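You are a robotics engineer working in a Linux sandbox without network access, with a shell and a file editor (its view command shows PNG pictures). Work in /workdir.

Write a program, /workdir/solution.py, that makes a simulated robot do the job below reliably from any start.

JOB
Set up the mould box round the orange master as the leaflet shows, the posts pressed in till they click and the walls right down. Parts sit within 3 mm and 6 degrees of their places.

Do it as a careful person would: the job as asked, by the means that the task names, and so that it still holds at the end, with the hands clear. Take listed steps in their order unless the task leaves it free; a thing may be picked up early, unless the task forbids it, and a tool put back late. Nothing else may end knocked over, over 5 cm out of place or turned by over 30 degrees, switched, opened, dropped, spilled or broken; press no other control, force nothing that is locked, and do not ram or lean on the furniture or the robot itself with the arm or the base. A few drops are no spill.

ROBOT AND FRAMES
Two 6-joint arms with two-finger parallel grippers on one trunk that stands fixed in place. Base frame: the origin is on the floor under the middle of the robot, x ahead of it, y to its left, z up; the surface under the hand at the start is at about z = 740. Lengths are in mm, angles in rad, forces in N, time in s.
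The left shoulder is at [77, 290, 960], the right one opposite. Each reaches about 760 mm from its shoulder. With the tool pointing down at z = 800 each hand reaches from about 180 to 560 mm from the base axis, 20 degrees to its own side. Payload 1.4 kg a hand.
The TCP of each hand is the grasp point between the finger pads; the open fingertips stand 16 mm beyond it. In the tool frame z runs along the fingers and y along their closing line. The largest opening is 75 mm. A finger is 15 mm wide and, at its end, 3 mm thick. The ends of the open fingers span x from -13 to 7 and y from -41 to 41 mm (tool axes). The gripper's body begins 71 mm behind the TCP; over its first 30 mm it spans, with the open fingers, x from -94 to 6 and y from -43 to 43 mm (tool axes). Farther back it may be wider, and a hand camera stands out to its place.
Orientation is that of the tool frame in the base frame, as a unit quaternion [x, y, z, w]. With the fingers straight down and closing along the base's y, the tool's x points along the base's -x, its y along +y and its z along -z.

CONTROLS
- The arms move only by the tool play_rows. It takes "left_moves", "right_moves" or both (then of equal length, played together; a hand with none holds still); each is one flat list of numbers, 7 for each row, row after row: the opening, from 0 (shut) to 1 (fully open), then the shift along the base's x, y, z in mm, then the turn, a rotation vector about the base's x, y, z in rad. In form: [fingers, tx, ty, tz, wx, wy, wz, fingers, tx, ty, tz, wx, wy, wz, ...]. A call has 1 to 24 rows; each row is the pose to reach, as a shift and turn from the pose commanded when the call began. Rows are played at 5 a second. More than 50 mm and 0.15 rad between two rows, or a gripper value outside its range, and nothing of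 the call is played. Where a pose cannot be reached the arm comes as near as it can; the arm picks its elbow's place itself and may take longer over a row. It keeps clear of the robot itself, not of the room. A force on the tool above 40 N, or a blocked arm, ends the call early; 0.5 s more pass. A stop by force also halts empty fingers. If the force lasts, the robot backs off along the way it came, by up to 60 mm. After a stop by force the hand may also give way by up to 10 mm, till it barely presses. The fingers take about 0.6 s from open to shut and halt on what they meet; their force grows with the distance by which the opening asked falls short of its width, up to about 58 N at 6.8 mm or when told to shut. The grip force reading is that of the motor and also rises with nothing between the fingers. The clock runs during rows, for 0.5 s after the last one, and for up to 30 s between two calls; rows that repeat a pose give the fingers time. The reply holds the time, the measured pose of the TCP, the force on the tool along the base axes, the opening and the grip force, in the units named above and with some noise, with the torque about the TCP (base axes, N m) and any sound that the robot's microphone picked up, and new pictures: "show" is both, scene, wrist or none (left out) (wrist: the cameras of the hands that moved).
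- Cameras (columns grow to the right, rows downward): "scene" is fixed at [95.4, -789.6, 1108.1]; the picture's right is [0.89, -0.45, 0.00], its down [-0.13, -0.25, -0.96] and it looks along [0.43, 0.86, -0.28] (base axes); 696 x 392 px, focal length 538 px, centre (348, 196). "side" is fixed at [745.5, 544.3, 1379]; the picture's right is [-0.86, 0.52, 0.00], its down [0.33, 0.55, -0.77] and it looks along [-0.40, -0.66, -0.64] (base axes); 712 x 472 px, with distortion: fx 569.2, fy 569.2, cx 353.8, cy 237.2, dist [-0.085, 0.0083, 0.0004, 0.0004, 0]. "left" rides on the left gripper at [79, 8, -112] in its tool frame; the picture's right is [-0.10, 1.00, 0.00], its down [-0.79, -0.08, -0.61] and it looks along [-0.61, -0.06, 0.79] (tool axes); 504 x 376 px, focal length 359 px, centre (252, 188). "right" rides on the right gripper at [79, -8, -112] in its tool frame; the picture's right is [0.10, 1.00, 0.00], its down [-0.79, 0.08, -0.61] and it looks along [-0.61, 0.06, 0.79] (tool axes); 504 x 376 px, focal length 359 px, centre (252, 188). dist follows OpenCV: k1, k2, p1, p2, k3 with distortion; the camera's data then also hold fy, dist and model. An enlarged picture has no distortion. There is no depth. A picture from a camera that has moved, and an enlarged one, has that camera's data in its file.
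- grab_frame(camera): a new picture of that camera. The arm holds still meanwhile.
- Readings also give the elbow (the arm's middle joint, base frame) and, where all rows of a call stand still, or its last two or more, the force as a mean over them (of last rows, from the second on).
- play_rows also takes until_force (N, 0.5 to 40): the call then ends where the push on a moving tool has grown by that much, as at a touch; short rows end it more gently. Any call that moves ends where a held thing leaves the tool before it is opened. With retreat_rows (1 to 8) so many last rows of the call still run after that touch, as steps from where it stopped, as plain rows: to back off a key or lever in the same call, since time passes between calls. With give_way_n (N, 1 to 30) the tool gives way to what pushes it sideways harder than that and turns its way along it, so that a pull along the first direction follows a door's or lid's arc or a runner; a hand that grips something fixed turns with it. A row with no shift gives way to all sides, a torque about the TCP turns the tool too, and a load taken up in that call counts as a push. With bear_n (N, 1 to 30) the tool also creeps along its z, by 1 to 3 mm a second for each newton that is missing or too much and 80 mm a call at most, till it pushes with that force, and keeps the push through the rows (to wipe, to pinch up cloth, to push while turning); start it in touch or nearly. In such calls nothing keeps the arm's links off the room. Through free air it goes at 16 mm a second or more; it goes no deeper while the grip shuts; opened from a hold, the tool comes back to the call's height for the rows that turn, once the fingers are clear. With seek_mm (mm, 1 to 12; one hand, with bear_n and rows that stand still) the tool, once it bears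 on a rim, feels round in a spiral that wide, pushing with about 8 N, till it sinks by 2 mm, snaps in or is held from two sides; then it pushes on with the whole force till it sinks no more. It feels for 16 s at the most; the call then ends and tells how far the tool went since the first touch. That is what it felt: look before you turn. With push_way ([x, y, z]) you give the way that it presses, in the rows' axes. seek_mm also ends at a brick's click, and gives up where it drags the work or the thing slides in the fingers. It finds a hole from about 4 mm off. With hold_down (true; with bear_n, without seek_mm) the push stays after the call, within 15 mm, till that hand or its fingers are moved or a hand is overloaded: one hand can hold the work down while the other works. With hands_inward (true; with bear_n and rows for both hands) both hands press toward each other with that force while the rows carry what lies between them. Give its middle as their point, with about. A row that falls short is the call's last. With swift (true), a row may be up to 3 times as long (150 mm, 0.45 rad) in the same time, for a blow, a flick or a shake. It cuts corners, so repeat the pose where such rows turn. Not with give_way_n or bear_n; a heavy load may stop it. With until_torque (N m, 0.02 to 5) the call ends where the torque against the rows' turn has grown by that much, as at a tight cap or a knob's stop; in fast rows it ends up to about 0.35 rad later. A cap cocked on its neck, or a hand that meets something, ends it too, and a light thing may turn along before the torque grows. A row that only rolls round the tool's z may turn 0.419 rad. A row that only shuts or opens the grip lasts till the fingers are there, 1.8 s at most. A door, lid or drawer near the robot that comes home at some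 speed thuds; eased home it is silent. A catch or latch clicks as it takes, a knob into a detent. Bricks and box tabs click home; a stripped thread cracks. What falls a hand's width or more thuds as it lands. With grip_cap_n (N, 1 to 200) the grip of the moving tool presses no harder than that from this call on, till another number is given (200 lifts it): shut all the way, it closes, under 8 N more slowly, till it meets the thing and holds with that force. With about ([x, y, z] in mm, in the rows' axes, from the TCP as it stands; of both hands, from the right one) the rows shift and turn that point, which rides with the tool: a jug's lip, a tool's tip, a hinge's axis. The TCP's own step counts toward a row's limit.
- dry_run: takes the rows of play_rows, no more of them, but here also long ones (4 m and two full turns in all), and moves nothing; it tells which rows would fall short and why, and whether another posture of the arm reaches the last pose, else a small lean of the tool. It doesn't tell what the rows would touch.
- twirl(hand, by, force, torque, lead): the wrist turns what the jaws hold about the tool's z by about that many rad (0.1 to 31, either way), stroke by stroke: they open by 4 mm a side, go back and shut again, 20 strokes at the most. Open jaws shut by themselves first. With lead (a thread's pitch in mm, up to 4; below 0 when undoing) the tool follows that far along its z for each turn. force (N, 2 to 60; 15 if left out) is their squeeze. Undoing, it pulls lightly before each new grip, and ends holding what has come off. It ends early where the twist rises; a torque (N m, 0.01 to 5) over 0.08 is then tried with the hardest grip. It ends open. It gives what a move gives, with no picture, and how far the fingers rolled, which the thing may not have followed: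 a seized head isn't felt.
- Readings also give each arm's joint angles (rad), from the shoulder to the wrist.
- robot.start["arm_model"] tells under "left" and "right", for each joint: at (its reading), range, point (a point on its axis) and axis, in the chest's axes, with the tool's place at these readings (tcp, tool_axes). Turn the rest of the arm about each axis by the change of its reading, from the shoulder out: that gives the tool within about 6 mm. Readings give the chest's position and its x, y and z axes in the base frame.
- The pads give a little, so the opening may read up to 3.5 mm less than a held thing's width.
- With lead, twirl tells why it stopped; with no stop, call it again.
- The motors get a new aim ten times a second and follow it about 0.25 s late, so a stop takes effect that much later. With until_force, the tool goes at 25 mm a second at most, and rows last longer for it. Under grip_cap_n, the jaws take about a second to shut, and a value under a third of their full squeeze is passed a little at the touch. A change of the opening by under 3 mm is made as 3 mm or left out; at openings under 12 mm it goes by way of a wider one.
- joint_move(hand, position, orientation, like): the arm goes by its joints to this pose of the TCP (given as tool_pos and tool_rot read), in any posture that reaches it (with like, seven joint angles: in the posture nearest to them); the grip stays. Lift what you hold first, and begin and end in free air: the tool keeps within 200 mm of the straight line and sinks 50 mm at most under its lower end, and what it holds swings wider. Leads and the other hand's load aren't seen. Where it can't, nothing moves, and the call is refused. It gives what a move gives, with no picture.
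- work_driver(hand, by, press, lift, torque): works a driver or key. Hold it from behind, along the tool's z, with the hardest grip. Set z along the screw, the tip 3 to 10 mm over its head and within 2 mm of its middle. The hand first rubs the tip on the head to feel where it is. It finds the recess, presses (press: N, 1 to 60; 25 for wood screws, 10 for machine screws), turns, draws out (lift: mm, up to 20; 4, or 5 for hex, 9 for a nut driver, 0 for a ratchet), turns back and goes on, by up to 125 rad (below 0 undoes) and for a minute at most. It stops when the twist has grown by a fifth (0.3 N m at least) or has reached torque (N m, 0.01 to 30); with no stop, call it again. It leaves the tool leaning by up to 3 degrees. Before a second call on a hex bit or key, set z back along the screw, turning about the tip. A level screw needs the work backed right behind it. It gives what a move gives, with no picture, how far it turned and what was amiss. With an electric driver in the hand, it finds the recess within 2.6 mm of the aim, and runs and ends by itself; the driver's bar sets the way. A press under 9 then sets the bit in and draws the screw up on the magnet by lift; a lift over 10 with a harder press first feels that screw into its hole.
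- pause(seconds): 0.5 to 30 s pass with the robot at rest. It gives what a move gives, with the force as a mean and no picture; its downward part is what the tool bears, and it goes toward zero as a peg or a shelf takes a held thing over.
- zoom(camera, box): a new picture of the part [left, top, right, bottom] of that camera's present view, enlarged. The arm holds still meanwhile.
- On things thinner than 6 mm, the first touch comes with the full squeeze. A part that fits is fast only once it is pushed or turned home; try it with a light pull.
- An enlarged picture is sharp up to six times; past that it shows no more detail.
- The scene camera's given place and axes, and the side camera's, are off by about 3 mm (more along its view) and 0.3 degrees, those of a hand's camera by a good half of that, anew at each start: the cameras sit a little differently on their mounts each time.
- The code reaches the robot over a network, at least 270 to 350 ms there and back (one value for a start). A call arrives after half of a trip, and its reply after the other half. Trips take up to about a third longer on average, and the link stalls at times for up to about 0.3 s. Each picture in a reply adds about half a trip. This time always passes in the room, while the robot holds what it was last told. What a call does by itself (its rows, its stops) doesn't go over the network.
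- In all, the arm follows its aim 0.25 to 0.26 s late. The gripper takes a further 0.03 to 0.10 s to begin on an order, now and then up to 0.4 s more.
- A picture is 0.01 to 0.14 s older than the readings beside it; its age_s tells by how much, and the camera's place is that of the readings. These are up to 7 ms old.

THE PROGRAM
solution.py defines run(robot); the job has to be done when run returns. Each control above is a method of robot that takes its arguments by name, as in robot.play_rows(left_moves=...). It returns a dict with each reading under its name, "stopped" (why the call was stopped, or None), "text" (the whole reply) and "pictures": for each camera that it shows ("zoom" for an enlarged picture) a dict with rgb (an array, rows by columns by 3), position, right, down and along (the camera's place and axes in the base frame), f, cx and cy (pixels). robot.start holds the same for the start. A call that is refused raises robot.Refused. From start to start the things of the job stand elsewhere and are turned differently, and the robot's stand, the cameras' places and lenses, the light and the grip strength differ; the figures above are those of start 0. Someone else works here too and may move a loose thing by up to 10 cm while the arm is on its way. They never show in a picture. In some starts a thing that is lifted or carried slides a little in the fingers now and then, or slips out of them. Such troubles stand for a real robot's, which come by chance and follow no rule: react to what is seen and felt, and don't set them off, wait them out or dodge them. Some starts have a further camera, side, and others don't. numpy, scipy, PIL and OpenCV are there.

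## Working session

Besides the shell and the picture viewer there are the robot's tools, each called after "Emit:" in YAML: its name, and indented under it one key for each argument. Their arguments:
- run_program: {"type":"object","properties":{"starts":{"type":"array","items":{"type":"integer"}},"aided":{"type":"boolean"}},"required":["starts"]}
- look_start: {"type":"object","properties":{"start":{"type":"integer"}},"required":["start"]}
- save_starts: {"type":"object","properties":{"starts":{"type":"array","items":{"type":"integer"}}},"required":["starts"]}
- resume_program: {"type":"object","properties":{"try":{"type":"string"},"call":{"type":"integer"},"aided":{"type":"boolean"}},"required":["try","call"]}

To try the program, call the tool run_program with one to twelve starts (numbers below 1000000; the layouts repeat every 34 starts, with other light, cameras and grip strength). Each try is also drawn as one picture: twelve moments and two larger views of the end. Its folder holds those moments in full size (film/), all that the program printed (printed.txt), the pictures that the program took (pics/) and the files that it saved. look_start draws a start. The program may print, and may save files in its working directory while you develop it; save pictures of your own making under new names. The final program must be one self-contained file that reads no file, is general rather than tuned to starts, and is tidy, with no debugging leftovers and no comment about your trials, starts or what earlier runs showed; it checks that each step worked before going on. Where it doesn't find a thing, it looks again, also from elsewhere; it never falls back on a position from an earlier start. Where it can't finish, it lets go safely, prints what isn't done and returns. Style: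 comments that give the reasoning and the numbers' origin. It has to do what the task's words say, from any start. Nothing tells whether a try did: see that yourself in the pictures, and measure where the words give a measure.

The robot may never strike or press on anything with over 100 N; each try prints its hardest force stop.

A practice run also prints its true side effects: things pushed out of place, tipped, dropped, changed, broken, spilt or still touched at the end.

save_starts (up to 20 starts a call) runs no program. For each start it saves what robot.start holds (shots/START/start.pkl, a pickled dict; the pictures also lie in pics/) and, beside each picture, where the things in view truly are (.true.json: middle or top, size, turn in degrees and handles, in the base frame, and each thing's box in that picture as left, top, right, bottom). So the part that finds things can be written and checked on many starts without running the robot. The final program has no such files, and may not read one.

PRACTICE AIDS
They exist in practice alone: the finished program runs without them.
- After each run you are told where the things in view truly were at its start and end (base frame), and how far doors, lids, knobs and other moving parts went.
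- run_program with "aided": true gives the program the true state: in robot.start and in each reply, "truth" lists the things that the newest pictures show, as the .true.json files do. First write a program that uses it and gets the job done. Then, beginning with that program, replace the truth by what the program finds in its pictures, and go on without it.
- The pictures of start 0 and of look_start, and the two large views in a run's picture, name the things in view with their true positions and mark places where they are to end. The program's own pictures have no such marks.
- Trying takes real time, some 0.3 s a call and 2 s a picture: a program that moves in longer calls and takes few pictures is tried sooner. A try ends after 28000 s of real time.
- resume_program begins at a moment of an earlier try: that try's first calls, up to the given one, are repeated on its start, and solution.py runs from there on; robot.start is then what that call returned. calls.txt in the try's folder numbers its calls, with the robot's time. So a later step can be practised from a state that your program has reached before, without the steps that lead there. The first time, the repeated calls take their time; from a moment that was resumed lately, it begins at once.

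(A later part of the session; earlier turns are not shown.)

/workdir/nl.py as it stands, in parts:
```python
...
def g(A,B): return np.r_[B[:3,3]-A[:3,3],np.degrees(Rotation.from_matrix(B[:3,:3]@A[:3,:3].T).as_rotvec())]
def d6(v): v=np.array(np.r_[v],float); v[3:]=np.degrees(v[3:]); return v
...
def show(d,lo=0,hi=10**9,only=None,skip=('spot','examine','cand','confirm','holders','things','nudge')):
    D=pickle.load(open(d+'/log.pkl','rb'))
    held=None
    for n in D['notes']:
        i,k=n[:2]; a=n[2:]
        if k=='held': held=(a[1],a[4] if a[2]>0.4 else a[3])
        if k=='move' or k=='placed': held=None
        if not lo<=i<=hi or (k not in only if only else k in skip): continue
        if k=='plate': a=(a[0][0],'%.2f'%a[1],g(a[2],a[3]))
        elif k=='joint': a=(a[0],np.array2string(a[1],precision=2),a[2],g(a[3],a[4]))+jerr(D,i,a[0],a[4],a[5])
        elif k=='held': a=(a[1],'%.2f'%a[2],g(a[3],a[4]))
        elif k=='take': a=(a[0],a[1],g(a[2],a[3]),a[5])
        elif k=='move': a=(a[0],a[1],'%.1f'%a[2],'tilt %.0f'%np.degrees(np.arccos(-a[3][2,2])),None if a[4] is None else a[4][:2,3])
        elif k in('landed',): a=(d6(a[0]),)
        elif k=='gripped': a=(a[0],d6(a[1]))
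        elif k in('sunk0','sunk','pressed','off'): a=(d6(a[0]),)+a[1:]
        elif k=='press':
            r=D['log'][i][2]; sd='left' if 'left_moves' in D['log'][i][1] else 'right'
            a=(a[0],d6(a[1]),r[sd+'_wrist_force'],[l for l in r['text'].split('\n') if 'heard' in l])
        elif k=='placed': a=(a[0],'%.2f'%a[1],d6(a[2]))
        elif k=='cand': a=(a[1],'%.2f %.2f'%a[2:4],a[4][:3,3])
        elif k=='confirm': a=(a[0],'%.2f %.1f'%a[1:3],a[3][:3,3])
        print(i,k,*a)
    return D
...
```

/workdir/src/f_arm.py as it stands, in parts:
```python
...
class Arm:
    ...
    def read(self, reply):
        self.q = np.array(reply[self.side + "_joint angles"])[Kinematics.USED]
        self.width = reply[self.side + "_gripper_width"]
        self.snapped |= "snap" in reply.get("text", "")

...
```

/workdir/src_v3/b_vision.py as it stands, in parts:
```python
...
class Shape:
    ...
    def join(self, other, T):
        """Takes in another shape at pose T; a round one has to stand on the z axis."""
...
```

Emit:
run_program:
  starts: [81,82,92,94,96,70,84,64,66,67]
  aided: true

```text
start 81: the program ran to its end; ended at 1494 s after 811 calls; force stops 0; side effects: none; picture: runs/018_start81/film.png
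truly, at the start (base frame, mm): mould base plate middle [560.0, -39.0, 752.0], turned 72.0 degrees; fluted master model middle [354.0, -134.0, 756.0], turned 123.0 degrees; long white wall middle [473.0, -235.0, 774.0], turned -110.0 degrees; notched blue wall middle [518.0, -251.0, 774.0], turned -110.0 degrees; long white wall middle [564.0, -267.0, 774.0], turned -110.0 degrees; notched blue wall middle [609.0, -284.0, 774.0], turned -110.0 degrees; yellow bridge bar middle [480.0, 294.0, 749.0], turned 90.0 degrees; red pouring funnel middle [552.0, 347.0, 763.0], turned 102.0 degrees; slotted corner post middle [409.0, 231.0, 750.0], turned -16.0 degrees; slotted corner post middle [350.0, 132.0, 750.0], turned -117.0 degrees; slotted corner post middle [496.0, 160.0, 783.0], turned -90.0 degrees; slotted corner post middle [496.0, 108.0, 783.0], turned -90.0 degrees; large teal stud middle [441.0, -470.0, 760.0], turned -90.0 degrees; small orange stud middle [441.0, -428.0, 760.0], turned -90.0 degrees; small orange stud middle [441.0, -512.0, 760.0], turned -90.0 degrees; stud holder middle [462.0, -470.0, 749.0], turned -90.0 degrees
truly, at the end (base frame, mm): mould base plate middle [561.0, -39.0, 752.0], turned 72.0 degrees; fluted master model middle [560.0, -39.0, 772.0], turned 168.0 degrees; long white wall middle [520.0, -26.0, 782.0], turned -108.0 degrees; notched blue wall middle [543.0, -90.0, 782.0], turned 162.0 degrees; long white wall middle [600.0, -52.0, 782.0], turned -108.0 degrees; notched blue wall middle [577.0, 14.0, 782.0], turned 162.0 degrees; yellow bridge bar middle [560.0, -38.0, 805.0], turned -108.0 degrees; red pouring funnel middle [559.0, -37.0, 822.0], turned 69.0 degrees; slotted corner post middle [504.0, -78.0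, 780.0], turned 162.0 degrees; slotted corner post middle [538.0, 27.0, 780.0], turned 162.0 degrees; slotted corner post middle [583.0, -104.0, 780.0], turned -108.0 degrees; slotted corner post middle [618.0, 1.0, 780.0], turned -109.0 degrees; small orange stud middle [441.0, -428.0, 760.0], turned -90.0 degrees; large teal stud middle [441.0, -470.0, 760.0], turned -90.0 degrees; small orange stud middle [441.0, -512.0, 760.0], turned -90.0 degrees; stud holder middle [462.0, -470.0, 749.0], turned -90.0 degrees
cal 14 1.5 [array([ 0.2,  0.3, -0.6,  1.3, -0.5,  2.6]), array([ 0.2, -0.1, -0.3, -1.5,  0.2, -4.2])]
TROUBLE Trouble the master isn't under the hand 443
TROUBLE Moved the master isn't where it was 452
TROUBLE Trouble the blue wall can't be set there as it is held 597
TROUBLE Trouble the blue wall can't be set there as it is held 669
The mould box is set up.
cpu 175 s, wall 1309 s, 811 calls {'play_rows': [428, 522.7], 'joint_move': [3, 1.0], 'grab_frame': [163, 94.4], 'zoom': [217, 133.7]}

start 82: the program ran to its end; ended at 1325 s after 697 calls; force stops 0; side effects: none; picture: runs/018_start82/film.png
truly, at the start (base frame, mm): mould base plate middle [390.0, 48.0, 752.0], turned -165.0 degrees; fluted master model middle [562.0, 92.0, 756.0], turned 113.0 degrees; long white wall middle [341.0, -140.0, 774.0], turned -112.0 degrees; notched blue wall middle [386.0, -158.0, 774.0], turned -112.0 degrees; long white wall middle [430.0, -176.0, 774.0], turned -112.0 degrees; notched blue wall middle [475.0, -194.0, 774.0], turned -112.0 degrees; yellow bridge bar middle [625.0, 165.0, 749.0], turned -93.0 degrees; red pouring funnel middle [534.0, 435.0, 763.0], turned 62.0 degrees; slotted corner post middle [357.0, 295.0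, 750.0], turned 53.0 degrees; slotted corner post middle [335.0, 229.0, 750.0], turned -156.0 degrees; slotted corner post middle [478.0, 319.0, 750.0], turned 176.0 degrees; slotted corner post middle [478.0, 214.0, 783.0], turned -90.0 degrees; wall holder middle [408.0, -167.0, 750.0], turned -112.0 degrees; post holder middle [452.0, 240.0, 750.0], turned -90.0 degrees; funnel holder middle [566.0, 305.0, 752.0], turned -90.0 degrees; small orange stud middle [441.0, -328.0, 760.0], turned -90.0 degrees
truly, at the end (base frame, mm): mould base plate middle [390.0, 48.0, 752.0], turned -165.0 degrees; fluted master model middle [390.0, 49.0, 772.0], turned 158.0 degrees; long white wall middle [400.0, 7.0, 782.0], turned -165.0 degrees; notched blue wall middle [337.0, 35.0, 782.0], turned -75.0 degrees; long white wall middle [379.0, 88.0, 782.0], turned -165.0 degrees; notched blue wall middle [443.0, 63.0, 782.0], turned -75.0 degrees; yellow bridge bar middle [389.0, 49.0, 805.0], turned 15.0 degrees; red pouring funnel middle [389.0, 50.0, 822.0], turned 105.0 degrees; slotted corner post middle [326.0, 75.0, 780.0], turned 105.0 degrees; slotted corner post middle [432.0, 103.0, 780.0], turned 104.0 degrees; slotted corner post middle [347.0, -7.0, 780.0], turned 105.0 degrees; slotted corner post middle [454.0, 22.0, 780.0], turned -165.0 degrees; small orange stud middle [441.0, -412.0, 760.0], turned -90.0 degrees; large teal stud middle [441.0, -370.0, 760.0], turned -90.0 degrees; small orange stud middle [441.0, -328.0, 760.0], turned -90.0 degrees; large teal stud middle [483.0, -412.0, 760.0], turned -90.0 degrees
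cal 14 1.2 [array([-0.4, -0.1, -0.5,  2.1, -2.1,  3.2]), array([ 0.2,  0.4, -0.3, -0.5,  1.3, -6.1])]
The mould box is set up.
cpu 162 s, wall 1205 s, 697 calls {'play_rows': [341, 436.7], 'joint_move': [2, 0.7], 'grab_frame': [140, 86.4], 'zoom': [214, 143.3]}

start 92: the program ran to its end; ended at 1226 s after 685 calls; force stops 0; side effects: none; picture: runs/018_start92/film.png
truly, at the start (base frame, mm): mould base plate middle [407.0, -43.0, 752.0], turned 36.0 degrees; fluted master model middle [375.0, 266.0, 756.0], turned -91.0 degrees; long white wall middle [345.0, -229.0, 774.0], turned -97.0 degrees; notched blue wall middle [392.0, -234.0, 774.0], turned -97.0 degrees; long white wall middle [440.0, -240.0, 774.0], turned -97.0 degrees; notched blue wall middle [488.0, -245.0, 774.0], turned -97.0 degrees; yellow bridge bar middle [603.0, 70.0, 749.0], turned -61.0 degrees; red pouring funnel middle [338.0, 155.0, 763.0], turned 76.0 degrees; slotted corner post middle [348.0, 214.0, 750.0], turned -179.0 degrees; slotted corner post middle [355.0, 90.0, 750.0], turned -150.0 degrees; slotted corner post middle [493.0, 172.0, 783.0], turned -89.0 degrees; slotted corner post middle [494.0, 120.0, 783.0], turned -89.0 degrees; wall holder middle [416.0, -237.0, 750.0], turned -97.0 degrees; small orange stud middle [441.0, -428.0, 760.0], turned -90.0 degrees; small orange stud middle [483.0, -428.0, 760.0], turned -90.0 degrees; large teal stud middle [441.0, -470.0, 760.0], turned -90.0 degrees
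truly, at the end (base frame, mm): mould base plate middle [407.0, -43.0, 752.0], turned 36.0 degrees; fluted master model middle [406.0, -43.0, 772.0], turned -56.0 degrees; long white wall middle [382.0, -9.0, 782.0], turned -144.0 degrees; notched blue wall middle [362.0, -75.0, 782.0], turned 126.0 degrees; long white wall middle [431.0, -77.0, 782.0], turned -144.0 degrees; notched blue wall middle [451.0, -10.0, 782.0], turned -54.0 degrees; yellow bridge bar middle [407.0, -42.0, 805.0], turned 36.0 degrees; red pouring funnel middle [407.0, -41.0, 822.0], turned -9.0 degrees; slotted corner post middle [387.0, -109.0, 780.0], turned 126.0 degrees; slotted corner post middle [338.0, -41.0, 780.0], turned 126.0 degrees; slotted corner post middle [476.0, -45.0, 780.0], turned -144.0 degrees; slotted corner post middle [427.0, 23.0, 780.0], turned -54.0 degrees; small orange stud middle [441.0, -428.0, 760.0], turned -90.0 degrees; large teal stud middle [441.0, -470.0, 760.0], turned -90.0 degrees; small orange stud middle [441.0, -512.0, 760.0], turned -90.0 degrees; stud holder middle [462.0, -470.0, 749.0], turned -90.0 degrees
cal 14 1.6 [array([ 0.4, -0.4, -0.2,  2.5,  1.6,  2.6]), array([-0.4,  0.3, -0.5,  0.2, -1.5, -2.6])]
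The mould box is set up.
cpu 164 s, wall 1192 s, 685 calls {'play_rows': [338, 419.3], 'joint_move': [2, 0.6], 'grab_frame': [133, 79.1], 'zoom': [212, 129.9]}

start 94: the program ran to its end; ended at 1859 s after 910 calls; force stops 0; side effects: none; picture: runs/018_start94/film.png
truly, at the start (base frame, mm): mould base plate middle [377.0, -11.0, 752.0], turned -177.0 degrees; fluted master model middle [513.0, 381.0, 756.0], turned -101.0 degrees; long white wall middle [427.0, -176.0, 774.0], turned -92.0 degrees; notched blue wall middle [475.0, -177.0, 774.0], turned -92.0 degrees; long white wall middle [523.0, -179.0, 774.0], turned -92.0 degrees; notched blue wall middle [571.0, -181.0, 774.0], turned -92.0 degrees; yellow bridge bar middle [550.0, 53.0, 749.0], turned 104.0 degrees; red pouring funnel middle [643.0, 83.0, 763.0], turned -118.0 degrees; slotted corner post middle [349.0, 255.0, 750.0], turned 81.0 degrees; slotted corner post middle [326.0, 96.0, 750.0], turned -51.0 degrees; slotted corner post middle [464.0, 298.0, 750.0], turned 158.0 degrees; slotted corner post middle [462.0, 200.0, 783.0], turned -96.0 degrees; small orange stud middle [441.0, -462.0, 760.0], turned -90.0 degrees; large teal stud middle [441.0, -420.0, 760.0], turned -90.0 degrees; post holder middle [439.0, 228.0, 750.0], turned -96.0 degrees; small orange stud middle [441.0, -378.0, 760.0], turned -90.0 degrees
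truly, at the end (base frame, mm): mould base plate middle [377.0, -11.0, 752.0], turned -177.0 degrees; fluted master model middle [377.0, -10.0, 772.0], turned -98.0 degrees; long white wall middle [378.0, -53.0, 782.0], turned -177.0 degrees; notched blue wall middle [432.0, -7.0, 782.0], turned -87.0 degrees; long white wall middle [374.0, 31.0, 782.0], turned -178.0 degrees; notched blue wall middle [322.0, -13.0, 782.0], turned -87.0 degrees; yellow bridge bar middle [376.0, -9.0, 805.0], turned -177.0 degrees; red pouring funnel middle [377.0, -9.0, 822.0], turned -101.0 degrees; slotted corner post middle [434.0, -50.0, 780.0], turned 2.0 degrees; slotted corner post middle [320.0, 29.0, 780.0], turned -88.0 degrees; slotted corner post middle [324.0, -55.0, 780.0], turned -87.0 degrees; slotted corner post middle [430.0, 34.0, 780.0], turned -88.0 degrees; small orange stud middle [441.0, -462.0, 760.0], turned -90.0 degrees; large teal stud middle [441.0, -420.0, 760.0], turned -90.0 degrees; small orange stud middle [441.0, -378.0, 760.0], turned -90.0 degrees; stud holder middle [462.0, -420.0, 749.0], turned -90.0 degrees
cal 14 1.3 [array([-0. ,  0.2, -0.2, -0.1,  0.6,  2. ]), array([-0.7,  0.1, -0.4, -1.7, -1.4,  1. ])]
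TROUBLE Trouble the post isn't under the hand 297
TROUBLE Moved the post isn't where it was 309
The mould box is set up.
cpu 338 s, wall 1708 s, 910 calls {'play_rows': [457, 583.7], 'joint_move': [3, 0.9], 'grab_frame': [195, 117.0], 'zoom': [255, 170.7]}

start 96: the program ran to its end; ended at 1328 s after 696 calls; force stops 0; side effects: none; picture: runs/018_start96/film.png
truly, at the start (base frame, mm): mould base plate middle [427.0, 101.0, 752.0], turned -81.0 degrees; fluted master model middle [703.0, 342.0, 756.0], turned -66.0 degrees; long white wall middle [427.0, -92.0, 774.0], turned -93.0 degrees; notched blue wall middle [475.0, -94.0, 774.0], turned -93.0 degrees; long white wall middle [523.0, -96.0, 774.0], turned -93.0 degrees; notched blue wall middle [571.0, -99.0, 774.0], turned -93.0 degrees; yellow bridge bar middle [582.0, 181.0, 749.0], turned -60.0 degrees; red pouring funnel middle [642.0, 61.0, 763.0], turned -140.0 degrees; slotted corner post middle [369.0, 387.0, 750.0], turned 50.0 degrees; slotted corner post middle [323.0, 278.0, 750.0], turned -163.0 degrees; slotted corner post middle [462.0, 373.0, 783.0], turned -67.0 degrees; slotted corner post middle [482.0, 325.0, 783.0], turned -67.0 degrees; small orange stud middle [441.0, -362.0, 760.0], turned -90.0 degrees; large teal stud middle [441.0, -320.0, 760.0], turned -90.0 degrees; large teal stud middle [483.0, -362.0, 760.0], turned -90.0 degrees; small orange stud middle [441.0, -278.0, 760.0], turned -90.0 degrees
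truly, at the end (base frame, mm): mould base plate middle [427.0, 101.0, 752.0], turned -81.0 degrees; fluted master model middle [426.0, 101.0, 772.0], turned -102.0 degrees; long white wall middle [468.0, 107.0, 782.0], turned -81.0 degrees; notched blue wall middle [435.0, 47.0, 782.0], turned -171.0 degrees; long white wall middle [385.0, 94.0, 782.0], turned -81.0 degrees; notched blue wall middle [418.0, 155.0, 782.0], turned -171.0 degrees; yellow bridge bar middle [426.0, 101.0, 805.0], turned -81.0 degrees; red pouring funnel middle [426.0, 101.0, 822.0], turned 169.0 degrees; slotted corner post middle [377.0, 149.0, 780.0], turned 98.0 degrees; slotted corner post middle [460.0, 162.0, 780.0], turned -171.0 degrees; slotted corner post middle [393.0, 40.0, 780.0], turned -81.0 degrees; slotted corner post middle [476.0, 53.0, 780.0], turned -171.0 degrees; small orange stud middle [441.0, -362.0, 760.0], turned -90.0 degrees; large teal stud middle [441.0, -320.0, 760.0], turned -90.0 degrees; post holder middle [448.0, 339.0, 750.0], turned -68.0 degrees; large teal stud middle [483.0, -362.0, 760.0], turned -90.0 degrees
cal 14 1.3 [array([ 0.9, -0.1,  0. ,  3. ,  2.4, -1.6]), array([-0.8,  0.7, -0.4, -1.7, -2.4,  0.1])]
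The mould box is set up.
cpu 152 s, wall 1190 s, 696 calls {'play_rows': [344, 439.5], 'joint_move': [2, 0.6], 'grab_frame': [138, 85.3], 'zoom': [212, 143.6]}

start 70: the program ran to its end; ended at 1288 s after 674 calls; force stops 0; side effects: none; picture: runs/018_start70/film.png
truly, at the start (base frame, mm): mould base plate middle [454.0, 16.0, 752.0], turned -99.0 degrees; fluted master model middle [481.0, 328.0, 756.0], turned 88.0 degrees; long white wall middle [474.0, -179.0, 774.0], turned -91.0 degrees; notched blue wall middle [522.0, -180.0, 774.0], turned -91.0 degrees; long white wall middle [570.0, -181.0, 774.0], turned -91.0 degrees; notched blue wall middle [618.0, -182.0, 774.0], turned -91.0 degrees; yellow bridge bar middle [634.0, 117.0, 749.0], turned -139.0 degrees; red pouring funnel middle [627.0, 333.0, 763.0], turned 174.0 degrees; slotted corner post middle [326.0, 202.0, 750.0], turned 104.0 degrees; slotted corner post middle [381.0, 168.0, 750.0], turned 88.0 degrees; slotted corner post middle [488.0, 230.0, 783.0], turned -90.0 degrees; slotted corner post middle [488.0, 178.0, 783.0], turned -90.0 degrees; small orange stud middle [441.0, -462.0, 760.0], turned -90.0 degrees; large teal stud middle [441.0, -420.0, 760.0], turned -90.0 degrees; small orange stud middle [441.0, -378.0, 760.0], turned -90.0 degrees; stud holder middle [462.0, -420.0, 749.0], turned -90.0 degrees
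truly, at the end (base frame, mm): mould base plate middle [454.0, 16.0, 752.0], turned -99.0 degrees; fluted master model middle [453.0, 16.0, 772.0], turned -12.0 degrees; long white wall middle [495.0, 9.0, 782.0], turned -99.0 degrees; notched blue wall middle [445.0, -39.0, 782.0], turned 171.0 degrees; long white wall middle [412.0, 23.0, 782.0], turned -99.0 degrees; notched blue wall middle [462.0, 70.0, 782.0], turned 171.0 degrees; yellow bridge bar middle [453.0, 15.0, 805.0], turned 81.0 degrees; red pouring funnel middle [452.0, 16.0, 822.0], turned 74.0 degrees; slotted corner post middle [404.0, -32.0, 780.0], turned 171.0 degrees; slotted corner post middle [421.0, 77.0, 780.0], turned 171.0 degrees; slotted corner post middle [487.0, -45.0, 780.0], turned -99.0 degrees; slotted corner post middle [504.0, 63.0, 780.0], turned 81.0 degrees; large teal stud middle [441.0, -420.0, 760.0], turned -90.0 degrees; small orange stud middle [441.0, -462.0, 760.0], turned -90.0 degrees; small orange stud middle [441.0, -378.0, 760.0], turned -90.0 degrees; stud holder middle [462.0, -420.0, 749.0], turned -90.0 degrees
cal 14 1.6 [array([ 0.4, -0.1,  0.1, -0.4,  2.1,  2.7]), array([-0.1, -0.1,  0.3,  0.8, -0.3,  1.8])]
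The mould box is set up.
cpu 184 s, wall 1246 s, 674 calls {'play_rows': [342, 447.0], 'joint_move': [2, 0.6], 'grab_frame': [141, 84.9], 'zoom': [189, 124.6]}

start 84: the program ran to its end; ended at 1555 s after 800 calls; force stops 0; side effects: none; picture: runs/018_start84/film.png
truly, at the start (base frame, mm): mould base plate middle [491.0, 58.0, 752.0], turned -114.0 degrees; fluted master model middle [341.0, -16.0, 756.0], turned -70.0 degrees; long white wall middle [389.0, -128.0, 774.0], turned -100.0 degrees; notched blue wall middle [436.0, -136.0, 774.0], turned -100.0 degrees; long white wall middle [483.0, -144.0, 774.0], turned -100.0 degrees; notched blue wall middle [530.0, -152.0, 774.0], turned -100.0 degrees; yellow bridge bar middle [650.0, 39.0, 749.0], turned 69.0 degrees; red pouring funnel middle [577.0, 397.0, 763.0], turned -67.0 degrees; slotted corner post middle [372.0, 302.0, 750.0], turned 41.0 degrees; slotted corner post middle [366.0, 258.0, 750.0], turned 160.0 degrees; slotted corner post middle [472.0, 346.0, 750.0], turned -79.0 degrees; slotted corner post middle [478.0, 211.0, 783.0], turned -95.0 degrees; small orange stud middle [441.0, -412.0, 760.0], turned -90.0 degrees; large teal stud middle [441.0, -370.0, 760.0], turned -90.0 degrees; small orange stud middle [441.0, -328.0, 760.0], turned -90.0 degrees; large teal stud middle [483.0, -412.0, 760.0], turned -90.0 degrees
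truly, at the end (base frame, mm): mould base plate middle [491.0, 58.0, 752.0], turned -114.0 degrees; fluted master model middle [490.0, 58.0, 772.0], turned 177.0 degrees; long white wall middle [529.0, 40.0, 782.0], turned -114.0 degrees; notched blue wall middle [468.0, 8.0, 782.0], turned 156.0 degrees; long white wall middle [452.0, 75.0, 782.0], turned -114.0 degrees; notched blue wall middle [304.0, 129.0, 742.0], turned -68.0 degrees; yellow bridge bar middle [650.0, 39.0, 749.0], turned 69.0 degrees; red pouring funnel middle [577.0, 397.0, 763.0], turned -67.0 degrees; slotted corner post middle [475.0, 125.0, 780.0], turned 66.0 degrees; slotted corner post middle [430.0, 25.0, 780.0], turned 156.0 degrees; slotted corner post middle [506.0, -10.0, 780.0], turned 66.0 degrees; slotted corner post middle [552.0, 91.0, 780.0], turned -114.0 degrees; small orange stud middle [441.0, -412.0, 760.0], turned -90.0 degrees; large teal stud middle [441.0, -370.0, 760.0], turned -90.0 degrees; small orange stud middle [441.0, -328.0, 760.0], turned -90.0 degrees; large teal stud middle [483.0, -412.0, 760.0], turned -90.0 degrees
cal 14 1.4 [array([-0.3,  0.1, -0.6, -1.4, -1.6,  2.9]), array([ 0.5,  0. , -0.4,  0.6,  0.8, -2.7])]
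TROUBLE Trouble the blue wall wasn't gripped 709
TROUBLE Trouble the blue wall isn't under the hand 735
TROUBLE Trouble the blue wall isn't under the hand 746
TROUBLE Trouble the blue wall isn't under the hand 757
TROUBLE Trouble the blue wall isn't under the hand 768
TROUBLE Trouble the blue wall isn't under the hand 779
TROUBLE Trouble the blue wall isn't under the hand 790
Stopped: the blue wall isn't under the hand.
Not built in: 1 x blue wall, 1 x bridge, 1 x funnel.
cpu 161 s, wall 1338 s, 800 calls {'play_rows': [425, 578.4], 'joint_move': [3, 0.9], 'grab_frame': [154, 92.7], 'zoom': [218, 137.5]}

start 64: the program ran to its end; ended at 1813 s after 898 calls; force stops 0; side effects: none; picture: runs/018_start64/film.png
truly, at the start (base frame, mm): mould base plate middle [466.0, 34.0, 752.0], turned -7.0 degrees; fluted master model middle [603.0, 137.0, 756.0], turned 164.0 degrees; long white wall middle [496.0, -201.0, 774.0], turned -63.0 degrees; notched blue wall middle [539.0, -180.0, 774.0], turned -63.0 degrees; long white wall middle [582.0, -158.0, 774.0], turned -63.0 degrees; notched blue wall middle [625.0, -137.0, 774.0], turned -63.0 degrees; yellow bridge bar middle [700.0, 199.0, 749.0], turned 88.0 degrees; red pouring funnel middle [604.0, -29.0, 763.0], turned 82.0 degrees; slotted corner post middle [392.0, 281.0, 750.0], turned -71.0 degrees; slotted corner post middle [422.0, 235.0, 750.0], turned 75.0 degrees; slotted corner post middle [502.0, 345.0, 750.0], turned 95.0 degrees; slotted corner post middle [528.0, 214.0, 783.0], turned -90.0 degrees; post holder middle [502.0, 240.0, 750.0], turned -90.0 degrees; small orange stud middle [491.0, -412.0, 760.0], turned -90.0 degrees; funnel holder middle [616.0, 305.0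, 752.0], turned -90.0 degrees; large teal stud middle [491.0, -370.0, 760.0], turned -90.0 degrees
truly, at the end (base frame, mm): mould base plate middle [466.0, 34.0, 752.0], turned -7.0 degrees; fluted master model middle [466.0, 34.0, 772.0], turned 171.0 degrees; long white wall middle [461.0, -8.0, 782.0], turned -7.0 degrees; notched blue wall middle [521.0, 27.0, 782.0], turned 83.0 degrees; long white wall middle [471.0, 75.0, 782.0], turned -7.0 degrees; notched blue wall middle [412.0, 40.0, 782.0], turned 83.0 degrees; yellow bridge bar middle [466.0, 33.0, 805.0], turned 173.0 degrees; red pouring funnel middle [465.0, 33.0, 822.0], turned 46.0 degrees; slotted corner post middle [526.0, 69.0, 780.0], turned -97.0 degrees; slotted corner post middle [417.0, 82.0, 780.0], turned 83.0 degrees; slotted corner post middle [407.0, -1.0, 780.0], turned 173.0 degrees; slotted corner post middle [516.0, -15.0, 780.0], turned -98.0 degrees; small orange stud middle [491.0, -412.0, 760.0], turned -90.0 degrees; large teal stud middle [491.0, -370.0, 760.0], turned -90.0 degrees; small orange stud middle [491.0, -328.0, 760.0], turned -90.0 degrees; stud holder middle [512.0, -370.0, 749.0], turned -90.0 degrees
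cal 14 1.6 [array([-0.1, -0.2,  0.5,  2.3, -0.1, -2.7]), array([-0.1, -0.2,  0. ,  2.2,  0.6, -3.2])]
TROUBLE Trouble the post isn't under the hand 218
TROUBLE Moved the post isn't where it was 228
The mould box is set up.
cpu 343 s, wall 1685 s, 898 calls {'play_rows': [440, 557.9], 'joint_move': [3, 0.9], 'grab_frame': [191, 111.0], 'zoom': [264, 171.5]}

start 66: the program ran to its end; ended at 1249 s after 639 calls; force stops 0; side effects: none; picture: runs/018_start66/film.png
truly, at the start (base frame, mm): mould base plate middle [472.0, 73.0, 752.0], turned -7.0 degrees; fluted master model middle [533.0, 375.0, 756.0], turned -111.0 degrees; long white wall middle [445.0, -184.0, 774.0], turned -64.0 degrees; notched blue wall middle [488.0, -163.0, 774.0], turned -64.0 degrees; long white wall middle [532.0, -142.0, 774.0], turned -64.0 degrees; notched blue wall middle [575.0, -122.0, 774.0], turned -64.0 degrees; yellow bridge bar middle [682.0, 74.0, 749.0], turned -114.0 degrees; red pouring funnel middle [744.0, 330.0, 763.0], turned 121.0 degrees; slotted corner post middle [453.0, 240.0, 750.0], turned -79.0 degrees; slotted corner post middle [537.0, 214.0, 783.0], turned -72.0 degrees; slotted corner post middle [570.0, 280.0, 783.0], turned -72.0 degrees; slotted corner post middle [586.0, 230.0, 783.0], turned -72.0 degrees; small orange stud middle [541.0, -412.0, 760.0], turned -90.0 degrees; large teal stud middle [541.0, -370.0, 760.0], turned -90.0 degrees; small orange stud middle [541.0, -328.0, 760.0], turned -90.0 degrees; stud holder middle [562.0, -370.0, 749.0], turned -90.0 degrees
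truly, at the end (base frame, mm): mould base plate middle [472.0, 73.0, 752.0], turned -7.0 degrees; fluted master model middle [471.0, 73.0, 772.0], turned -118.0 degrees; long white wall middle [467.0, 31.0, 782.0], turned -7.0 degrees; notched blue wall middle [527.0, 67.0, 782.0], turned -97.0 degrees; long white wall middle [476.0, 114.0, 782.0], turned -7.0 degrees; notched blue wall middle [417.0, 80.0, 782.0], turned 83.0 degrees; yellow bridge bar middle [472.0, 74.0, 805.0], turned -7.0 degrees; red pouring funnel middle [473.0, 74.0, 822.0], turned 114.0 degrees; slotted corner post middle [422.0, 121.0, 780.0], turned 83.0 degrees; slotted corner post middle [531.0, 108.0, 780.0], turned 83.0 degrees; slotted corner post middle [521.0, 25.0, 780.0], turned -98.0 degrees; slotted corner post middle [412.0, 37.0, 780.0], turned -97.0 degrees; small orange stud middle [541.0, -412.0, 760.0], turned -90.0 degrees; large teal stud middle [541.0, -370.0, 760.0], turned -90.0 degrees; small orange stud middle [541.0, -328.0, 760.0], turned -90.0 degrees; stud holder middle [562.0, -370.0, 749.0], turned -90.0 degrees
cal 14 1.4 [array([ 0.1, -0.4,  0.2,  1.7,  0.6, -2. ]), array([-0.4,  0.4, -0.4,  3.5, -1.1,  1.7])]
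TROUBLE Trouble the blue wall lies otherwise than it did 442
TROUBLE Moved the blue wall lies otherwise than it did 448
The mould box is set up.
cpu 167 s, wall 1182 s, 639 calls {'play_rows': [345, 442.8], 'joint_move': [2, 0.6], 'grab_frame': [136, 78.5], 'zoom': [156, 98.7]}

start 67: the program ran to its end; ended at 2547 s after 1279 calls; force stops 0; side effects: none; picture: runs/018_start67/film.png
truly, at the start (base frame, mm): mould base plate middle [377.0, 20.0, 752.0], turned -170.0 degrees; fluted master model middle [584.0, -45.0, 756.0], turned -155.0 degrees; long white wall middle [409.0, -194.0, 774.0], turned -91.0 degrees; notched blue wall middle [457.0, -194.0, 774.0], turned -91.0 degrees; long white wall middle [505.0, -195.0, 774.0], turned -91.0 degrees; notched blue wall middle [553.0, -196.0, 774.0], turned -91.0 degrees; yellow bridge bar middle [662.0, -180.0, 749.0], turned 101.0 degrees; red pouring funnel middle [652.0, 93.0, 763.0], turned 130.0 degrees; slotted corner post middle [363.0, 283.0, 750.0], turned -109.0 degrees; slotted corner post middle [337.0, 244.0, 750.0], turned -73.0 degrees; slotted corner post middle [457.0, 334.0, 750.0], turned 123.0 degrees; slotted corner post middle [421.0, 159.0, 783.0], turned -106.0 degrees; post holder middle [404.0, 191.0, 750.0], turned -106.0 degrees; wall holder middle [481.0, -195.0, 750.0], turned -91.0 degrees; funnel holder middle [566.0, 255.0, 752.0], turned -90.0 degrees; small orange stud middle [441.0, -378.0, 760.0], turned -90.0 degrees
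truly, at the end (base frame, mm): mould base plate middle [377.0, 19.0, 752.0], turned -170.0 degrees; fluted master model middle [376.0, 19.0, 772.0], turned -175.0 degrees; long white wall middle [385.0, -22.0, 782.0], turned -170.0 degrees; notched blue wall middle [431.0, 29.0, 782.0], turned -80.0 degrees; long white wall middle [369.0, 60.0, 782.0], turned -170.0 degrees; notched blue wall middle [323.0, 10.0, 782.0], turned -80.0 degrees; yellow bridge bar middle [376.0, 20.0, 805.0], turned -170.0 degrees; red pouring funnel middle [376.0, 20.0, 822.0], turned 155.0 degrees; slotted corner post middle [424.0, 70.0, 780.0], turned 100.0 degrees; slotted corner post middle [315.0, 51.0, 780.0], turned 100.0 degrees; slotted corner post middle [330.0, -31.0, 780.0], turned -80.0 degrees; slotted corner post middle [438.0, -12.0, 780.0], turned -80.0 degrees; large teal stud middle [441.0, -420.0, 760.0], turned -90.0 degrees; small orange stud middle [441.0, -462.0, 760.0], turned -90.0 degrees; small orange stud middle [441.0, -378.0, 760.0], turned -90.0 degrees; stud holder middle [462.0, -420.0, 749.0], turned -90.0 degrees
cal 14 1.8 [array([ 0.4, -0.3, -0.1, -2.6,  1.9, -0.6]), array([-0. ,  0.5, -0.1,  1.4,  1.1, -2.8])]
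TROUBLE Trouble the post wasn't gripped 401
TROUBLE Moved the post wasn't gripped 418
TROUBLE Trouble the post wasn't gripped 690
TROUBLE Moved the post wasn't gripped 707
The mould box is set up.
cpu 555 s, wall 2140 s, 1279 calls {'play_rows': [581, 692.2], 'joint_move': [6, 2.0], 'grab_frame': [280, 149.6], 'zoom': [412, 236.1]}
```

```bash
cd /workdir; python3 - <<'EOF'
import re
s=open('nl.py').read()
s=s.replace("        print(i,k,*a)","""        elif k=='check': a=(a[0],a[1],'%.2f %.2f'%a[2:4],d6(a[4]))
        elif k=='fallen?': a=(a[0],'%.2f'%a[1],a[2])
        elif k=='fallen': a=(a[0],'%.2f'%a[1])+((a[2][:3,3],'up',np.round(a[2][2,:3],2).tolist()) if a[2] is not None else ())
        elif k=='pass': a=(a[0],a[1],'%.1f'%a[2],a[3][:3,3],'z',np.round(a[3][:3,2],2).tolist(),'taker z',np.round(a[4][:3,2],2).tolist())
        elif k=='examine': a=(a[0][0],a[1],a[2][:3,3],' '.join('%.2f'%f[1] for f in a[3]),g(a[2],max(a[3],key=lambda f:f[1])[0]))
        print(i,k,*a)""")
open('nl.py','w').write(s)
EOF
cat > tr.py <<'EOF'
# tr.py RUN name [lo hi]: truth of things with that name whenever it changes
import sys,pickle,numpy as np
D=pickle.load(open(sys.argv[1]+'/log.pkl','rb')); lo,hi=(int(sys.argv[3]),int(sys.argv[4])) if len(sys.argv)>3 else (0,10**9)
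seen=[]
for i,(n,kw,r) in enumerate(D['log']):
    if not lo<=i<=hi: continue
    for t in r.get('truth') or []:
        if sys.argv[2] in t['name'] and 'holder' not in t['name']:
            c=np.r_[t['centre'],t['yaw']/3,t['tilt']/3]
            if not any(np.abs(c-s).max()<1.5 for s in seen): seen.append(c); print(i,t['name'],np.round(t['centre'],1),'yaw',t['yaw'],'tilt',t['tilt'])
EOF
python3 nl.py runs/018_start84 640 760 move,take,near,landed,gripped,trouble,fallen?,fallen,examine,held,pass; python3 tr.py runs/018_start84 blue 620 800
```

```text
642 held blue wall 0.57 [ 0.7  1.6 -1.1  1.3 -0.3  1.5]
645 examine r blue wall [375.7 103.1 958.3] 0.82 0.76 [-2.8  2.5  1.2 -0.9  1.2  1.7]
645 near 0.82 [-2.8  2.5  1.2]
647 landed [-0.7  0.7  1.2 -0.1  0.1  0. ]
648 gripped 4.2 [-1.5  0.9 -0.1 -0.4 -0.1  0.4]
652 held blue wall 0.51 [-0.1  1.3 -0.5 -0.2  3.8 -0.4]
654 held blue wall 0.57 [ 0.4  0.1  4.4  0.3  2.9 -0.4]
654 pass right blue wall 2.2 [ 406.1  -81.2 1011.2] z [0.06, 0.83, -0.55] taker z [0.22, -0.92, -0.32]
657 held blue wall 0.78 [-0.3 -0.1 -0.6 -1.8 -0.2 -0.2]
660 examine l blue wall [411.9 -86.7 998.6] 0.62 0.50 0.19 0.31 0.35 0.37 [ 0.   0.6  3.7 -2.7  2.3  0.2]
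660 near 0.62 [0.  0.6 3.7]
662 landed [-0.1 -1.1  0.8  0.   0.3 -0.2]
663 gripped 4.2 [-0.7 -0.8 -0.3  0.3  0.2 -0.5]
667 held blue wall 0.58 [ 20.7  -0.4 -19.6   0.3  36.    0.4]
669 held blue wall 0.63 [-0.2 -0.2  0.   0.5  0.   0.8]
669 pass left blue wall 41.9 [388.4 115.8 947.6] z [0.34, -0.72, -0.61] taker z [0.56, 0.64, -0.53]
672 held blue wall 0.52 [-0.1  0.8 -0.4  0.8 -0.1  0.5]
675 examine r blue wall [388.9  83.5 936.7] 0.56 0.41 0.57 0.38 0.47 0.27 [-0.  -0.5  2.3  0.7  2.1 -1.5]
675 near 0.57 [-0.  -0.5  2.3]
677 landed [ 0.8 -1.1  0.5 -0.1  0.4 -0.1]
678 gripped 4.0 [ 0.3 -1.   0.  -0.2  0.5  0.1]
682 held blue wall 0.57 [-0.6  0.7 -9.5 -1.5 20.3 -0.9]
684 held blue wall 0.58 [-0.  -0.1  0.2 -0.1  0.1  0. ]
684 pass right blue wall 2.2 [456.8 -31.  994.1] z [0.54, 0.83, -0.11] taker z [0.05, -0.89, -0.46]
686 held blue wall 0.59 [-0.3 -0.   0.2 -0.1  0.2  0.2]
688 examine l blue wall [475.  -38.5 969. ] 0.37 0.40 0.20 0.29 0.37 0.51 [ 0.9  4.7 -0.7 -0.1 -2.9 -1.3]
688 near 0.51 [ 0.9  4.7 -0.7]
689 landed [ 0.1 -0.8  0.7 -0.1 -0.2  0.1]
690 gripped 4.2 [-0.4  0.5  0.9  0.1 -0.9 -0.3]
694 held blue wall 0.56 [ 3.3  0.9  6.1  1.  28.5  1.4]
696 held blue wall 0.67 [-2.3 -1.5  3.6  0.1  0.1  0.2]
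696 pass left blue wall 41.9 [ 360.4    3.5 1022.7] z [0.03, -0.69, -0.73] taker z [0.5, 0.54, -0.67]
698 held blue wall 0.77 [-1.2  0.8  0.5 -0.4 -0.   0.5]
701 examine r blue wall [353.8 -43.9 990.6] 0.75 0.61 [1.  5.2 1.5 0.4 1.7 0.3]
701 near 0.75 [1.  5.2 1.5]
703 landed [ 0.8 -0.2 -0.4 -0.1 -0.1 -0.2]
704 gripped 9.4 [-0.1 -0.  -1.3 -0.2  0.  -0.1]
708 trouble the blue wall wasn't gripped
712 held blue wall 0.77 [-0.2 -0.5 -0.4 -0.   0.  -0.1]
712 pass left blue wall 41.9 [ 359.8    2.6 1023.7] z [0.03, -0.69, -0.73] taker z [0.51, 0.54, -0.67]
714 held blue wall 0.78 [-0.1  0.5  0.5 -0.1 -0.  -0. ]
717 examine r blue wall [352.9 -43.8 989.2] 0.63 0.63 0.38 0.45 0.62 0.68 [0.5 4.2 3.1 1.  1.4 0.9]
717 near 0.68 [0.5 4.2 3.1]
720 landed [ 0.8 -0.3  0.1 -0.  -0.4 -0.4]
721 gripped 4.3 [ 0.4  0.1 -2.2 -0.2  0.  -0.3]
725 held blue wall 0.60 [-0.3  1.  -0.3 -1.4  2.1 -1.3]
727 held blue wall 0.62 [-0.7 -0.4 -0.  -0.   0.1 -0.1]
727 pass right blue wall 1.7 [398.3  95.2 966.5] z [0.53, 0.81, -0.25] taker z [0.22, -0.8, -0.55]
729 held blue wall 0.68 [-0.4  0.7  0.3 -0.  -0.2 -0.1]
731 examine l blue wall [418.9  93.3 934. ] 0.33 0.25 0.15 0.21 0.33 0.32 [ 1.6 -3.5  1.5 -1.4 -0.6  1.8]
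731 near 0.33 [ 1.6 -3.5  1.5]
734 trouble the blue wall isn't under the hand
738 held blue wall 0.65 [-0.1 -0.   0.5 -0.   0.   0. ]
738 pass right blue wall 1.7 [398.7  94.1 966.6] z [0.53, 0.81, -0.25] taker z [0.22, -0.8, -0.56]
740 held blue wall 0.67 [-0.4 -0.1  0.2  0.  -0.   0.1]
742 examine l blue wall [420.4  92.7 935.2] 0.34 0.28 0.25 0.28 0.33 0.34 [ 2.5  6.6  1.3 -1.2 -0.4  2.3]
742 near 0.34 [2.5 6.6 1.3]
745 trouble the blue wall isn't under the hand
749 held blue wall 0.68 [ 0.3  0.5  0.5 -0.1  0.  -0. ]
749 pass right blue wall 1.7 [398.7  93.3 967. ] z [0.53, 0.81, -0.25] taker z [0.22, -0.8, -0.56]
751 held blue wall 0.67 [-0.3 -0.6  0.2  0.  -0.  -0.1]
753 examine l blue wall [421.1  93.9 938.4] 0.34 0.29 0.33 0.20 0.34 0.32 [-0.7 -3.6  1.1 -1.  -0.7  2.2]
753 near 0.34 [-0.7 -3.6  1.1]
756 trouble the blue wall isn't under the hand
760 held blue wall 0.68 [-0.3 -0.6  0.   0.1 -0.1  0. ]
760 pass right blue wall 1.7 [398.1  93.2 965.8] z [0.53, 0.81, -0.25] taker z [0.22, -0.8, -0.56]
620 notched blue wall [468.   8. 782.] yaw 156.0 tilt 0
620 notched blue wall [ 530. -152.  774.] yaw -100.0 tilt 0
622 notched blue wall [ 529. -152.  786.] yaw -100.0 tilt 0
623 notched blue wall [ 529. -153.  871.] yaw -100.0 tilt 0
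625 notched blue wall [ 408.  -67. 1005.] yaw 136.0 tilt 65
626 notched blue wall [ 405.  -68. 1011.] yaw 128.0 tilt 67
640 notched blue wall [384.  54. 947.] yaw 71.0 tilt 102
641 notched blue wall [390. 106. 941.] yaw 90.0 tilt 139
655 notched blue wall [379.   2. 922.] yaw 49.0 tilt 122
656 notched blue wall [ 404.  -69. 1012.] yaw 67.0 tilt 65
662 notched blue wall [ 405.  -70. 1014.] yaw 67.0 tilt 65
670 notched blue wall [399.  56. 940.] yaw -168.0 tilt 58
671 notched blue wall [402. 103. 924.] yaw -137.0 tilt 59
685 notched blue wall [493.  -7. 967.] yaw -127.0 tilt 44
693 notched blue wall [492.  -8. 965.] yaw -127.0 tilt 46
697 notched blue wall [363. -10. 998.] yaw -112.0 tilt 21
704 notched blue wall [361. -10. 998.] yaw -112.0 tilt 21
728 notched blue wall [415. 119. 951.] yaw -95.0 tilt 44
734 notched blue wall [414. 120. 949.] yaw -95.0 tilt 44
744 notched blue wall [415. 120. 953.] yaw -95.0 tilt 45
774 notched blue wall [414. 118. 953.] yaw -95.0 tilt 45
792 notched blue wall [315. 112. 802.] yaw -95.0 tilt 45
793 notched blue wall [315. 114. 808.] yaw -95.0 tilt 45
794 notched blue wall [304. 129. 742.] yaw -68.0 tilt 90
```

```bash
cd /workdir; python3 nl.py runs/018_start84 500 660 move,take,trouble,pass,held | grep -v "^5[0-9][0-9] held" | tail -22; python3 ov.py runs/018_start84 626 639 652 667 682 694 731 725
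```

```text
511 move white wall right 3.1 tilt 36 [  0. -42.]
518 take right white wall [-2.7 -0.6 -0.7 -0.   0.   0.2] 23.0
545 move white wall right 2.8 tilt 24 [ 0. 42.]
549 take right white wall [-0.3 -4.5  1.8 -0.   0.  -0.4] 23.0
579 move blue wall right 2.3 tilt 24 [-55.   0.]
583 take right blue wall [-0.4 -2.2  1.3 -0.   0.  -0.4] 23.0
602 held blue wall 0.53 [-0.   0.6 -1.1 -0.1 -0.1 -0.4]
606 held blue wall 0.57 [-0.3 -0.6  1.4  0.1 -0.2 -0.1]
612 move blue wall right 1.9 tilt 12 None
617 take right blue wall [ 0.3 -0.9  0.1  0.  -0.  -0.1] 23.0
624 held blue wall 0.60 [-1.4  0.8  0.8  0.4 -0.6 -0.2]
624 pass right blue wall 40.2 [ 403.6  -87.1 1022.5] z [0.06, 0.83, -0.55] taker z [0.26, -0.78, -0.57]
627 held blue wall 0.61 [-0.7 -1.3 -0.7 -0.2  0.3  0. ]
637 held blue wall 0.67 [-0.7 -0.2 -0.4 -0.3  1.6 -0.1]
639 held blue wall 0.67 [-0.1 -0.3  0.2  0.  -0.   0. ]
639 pass left blue wall 40.3 [384.6 137.4 958.4] z [0.34, -0.72, -0.61] taker z [0.31, 0.93, -0.17]
642 held blue wall 0.57 [ 0.7  1.6 -1.1  1.3 -0.3  1.5]
652 held blue wall 0.51 [-0.1  1.3 -0.5 -0.2  3.8 -0.4]
654 held blue wall 0.57 [ 0.4  0.1  4.4  0.3  2.9 -0.4]
654 pass right blue wall 2.2 [ 406.1  -81.2 1011.2] z [0.06, 0.83, -0.55] taker z [0.22, -0.92, -0.32]
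657 held blue wall 0.78 [-0.3 -0.1 -0.6 -1.8 -0.2 -0.2]
```

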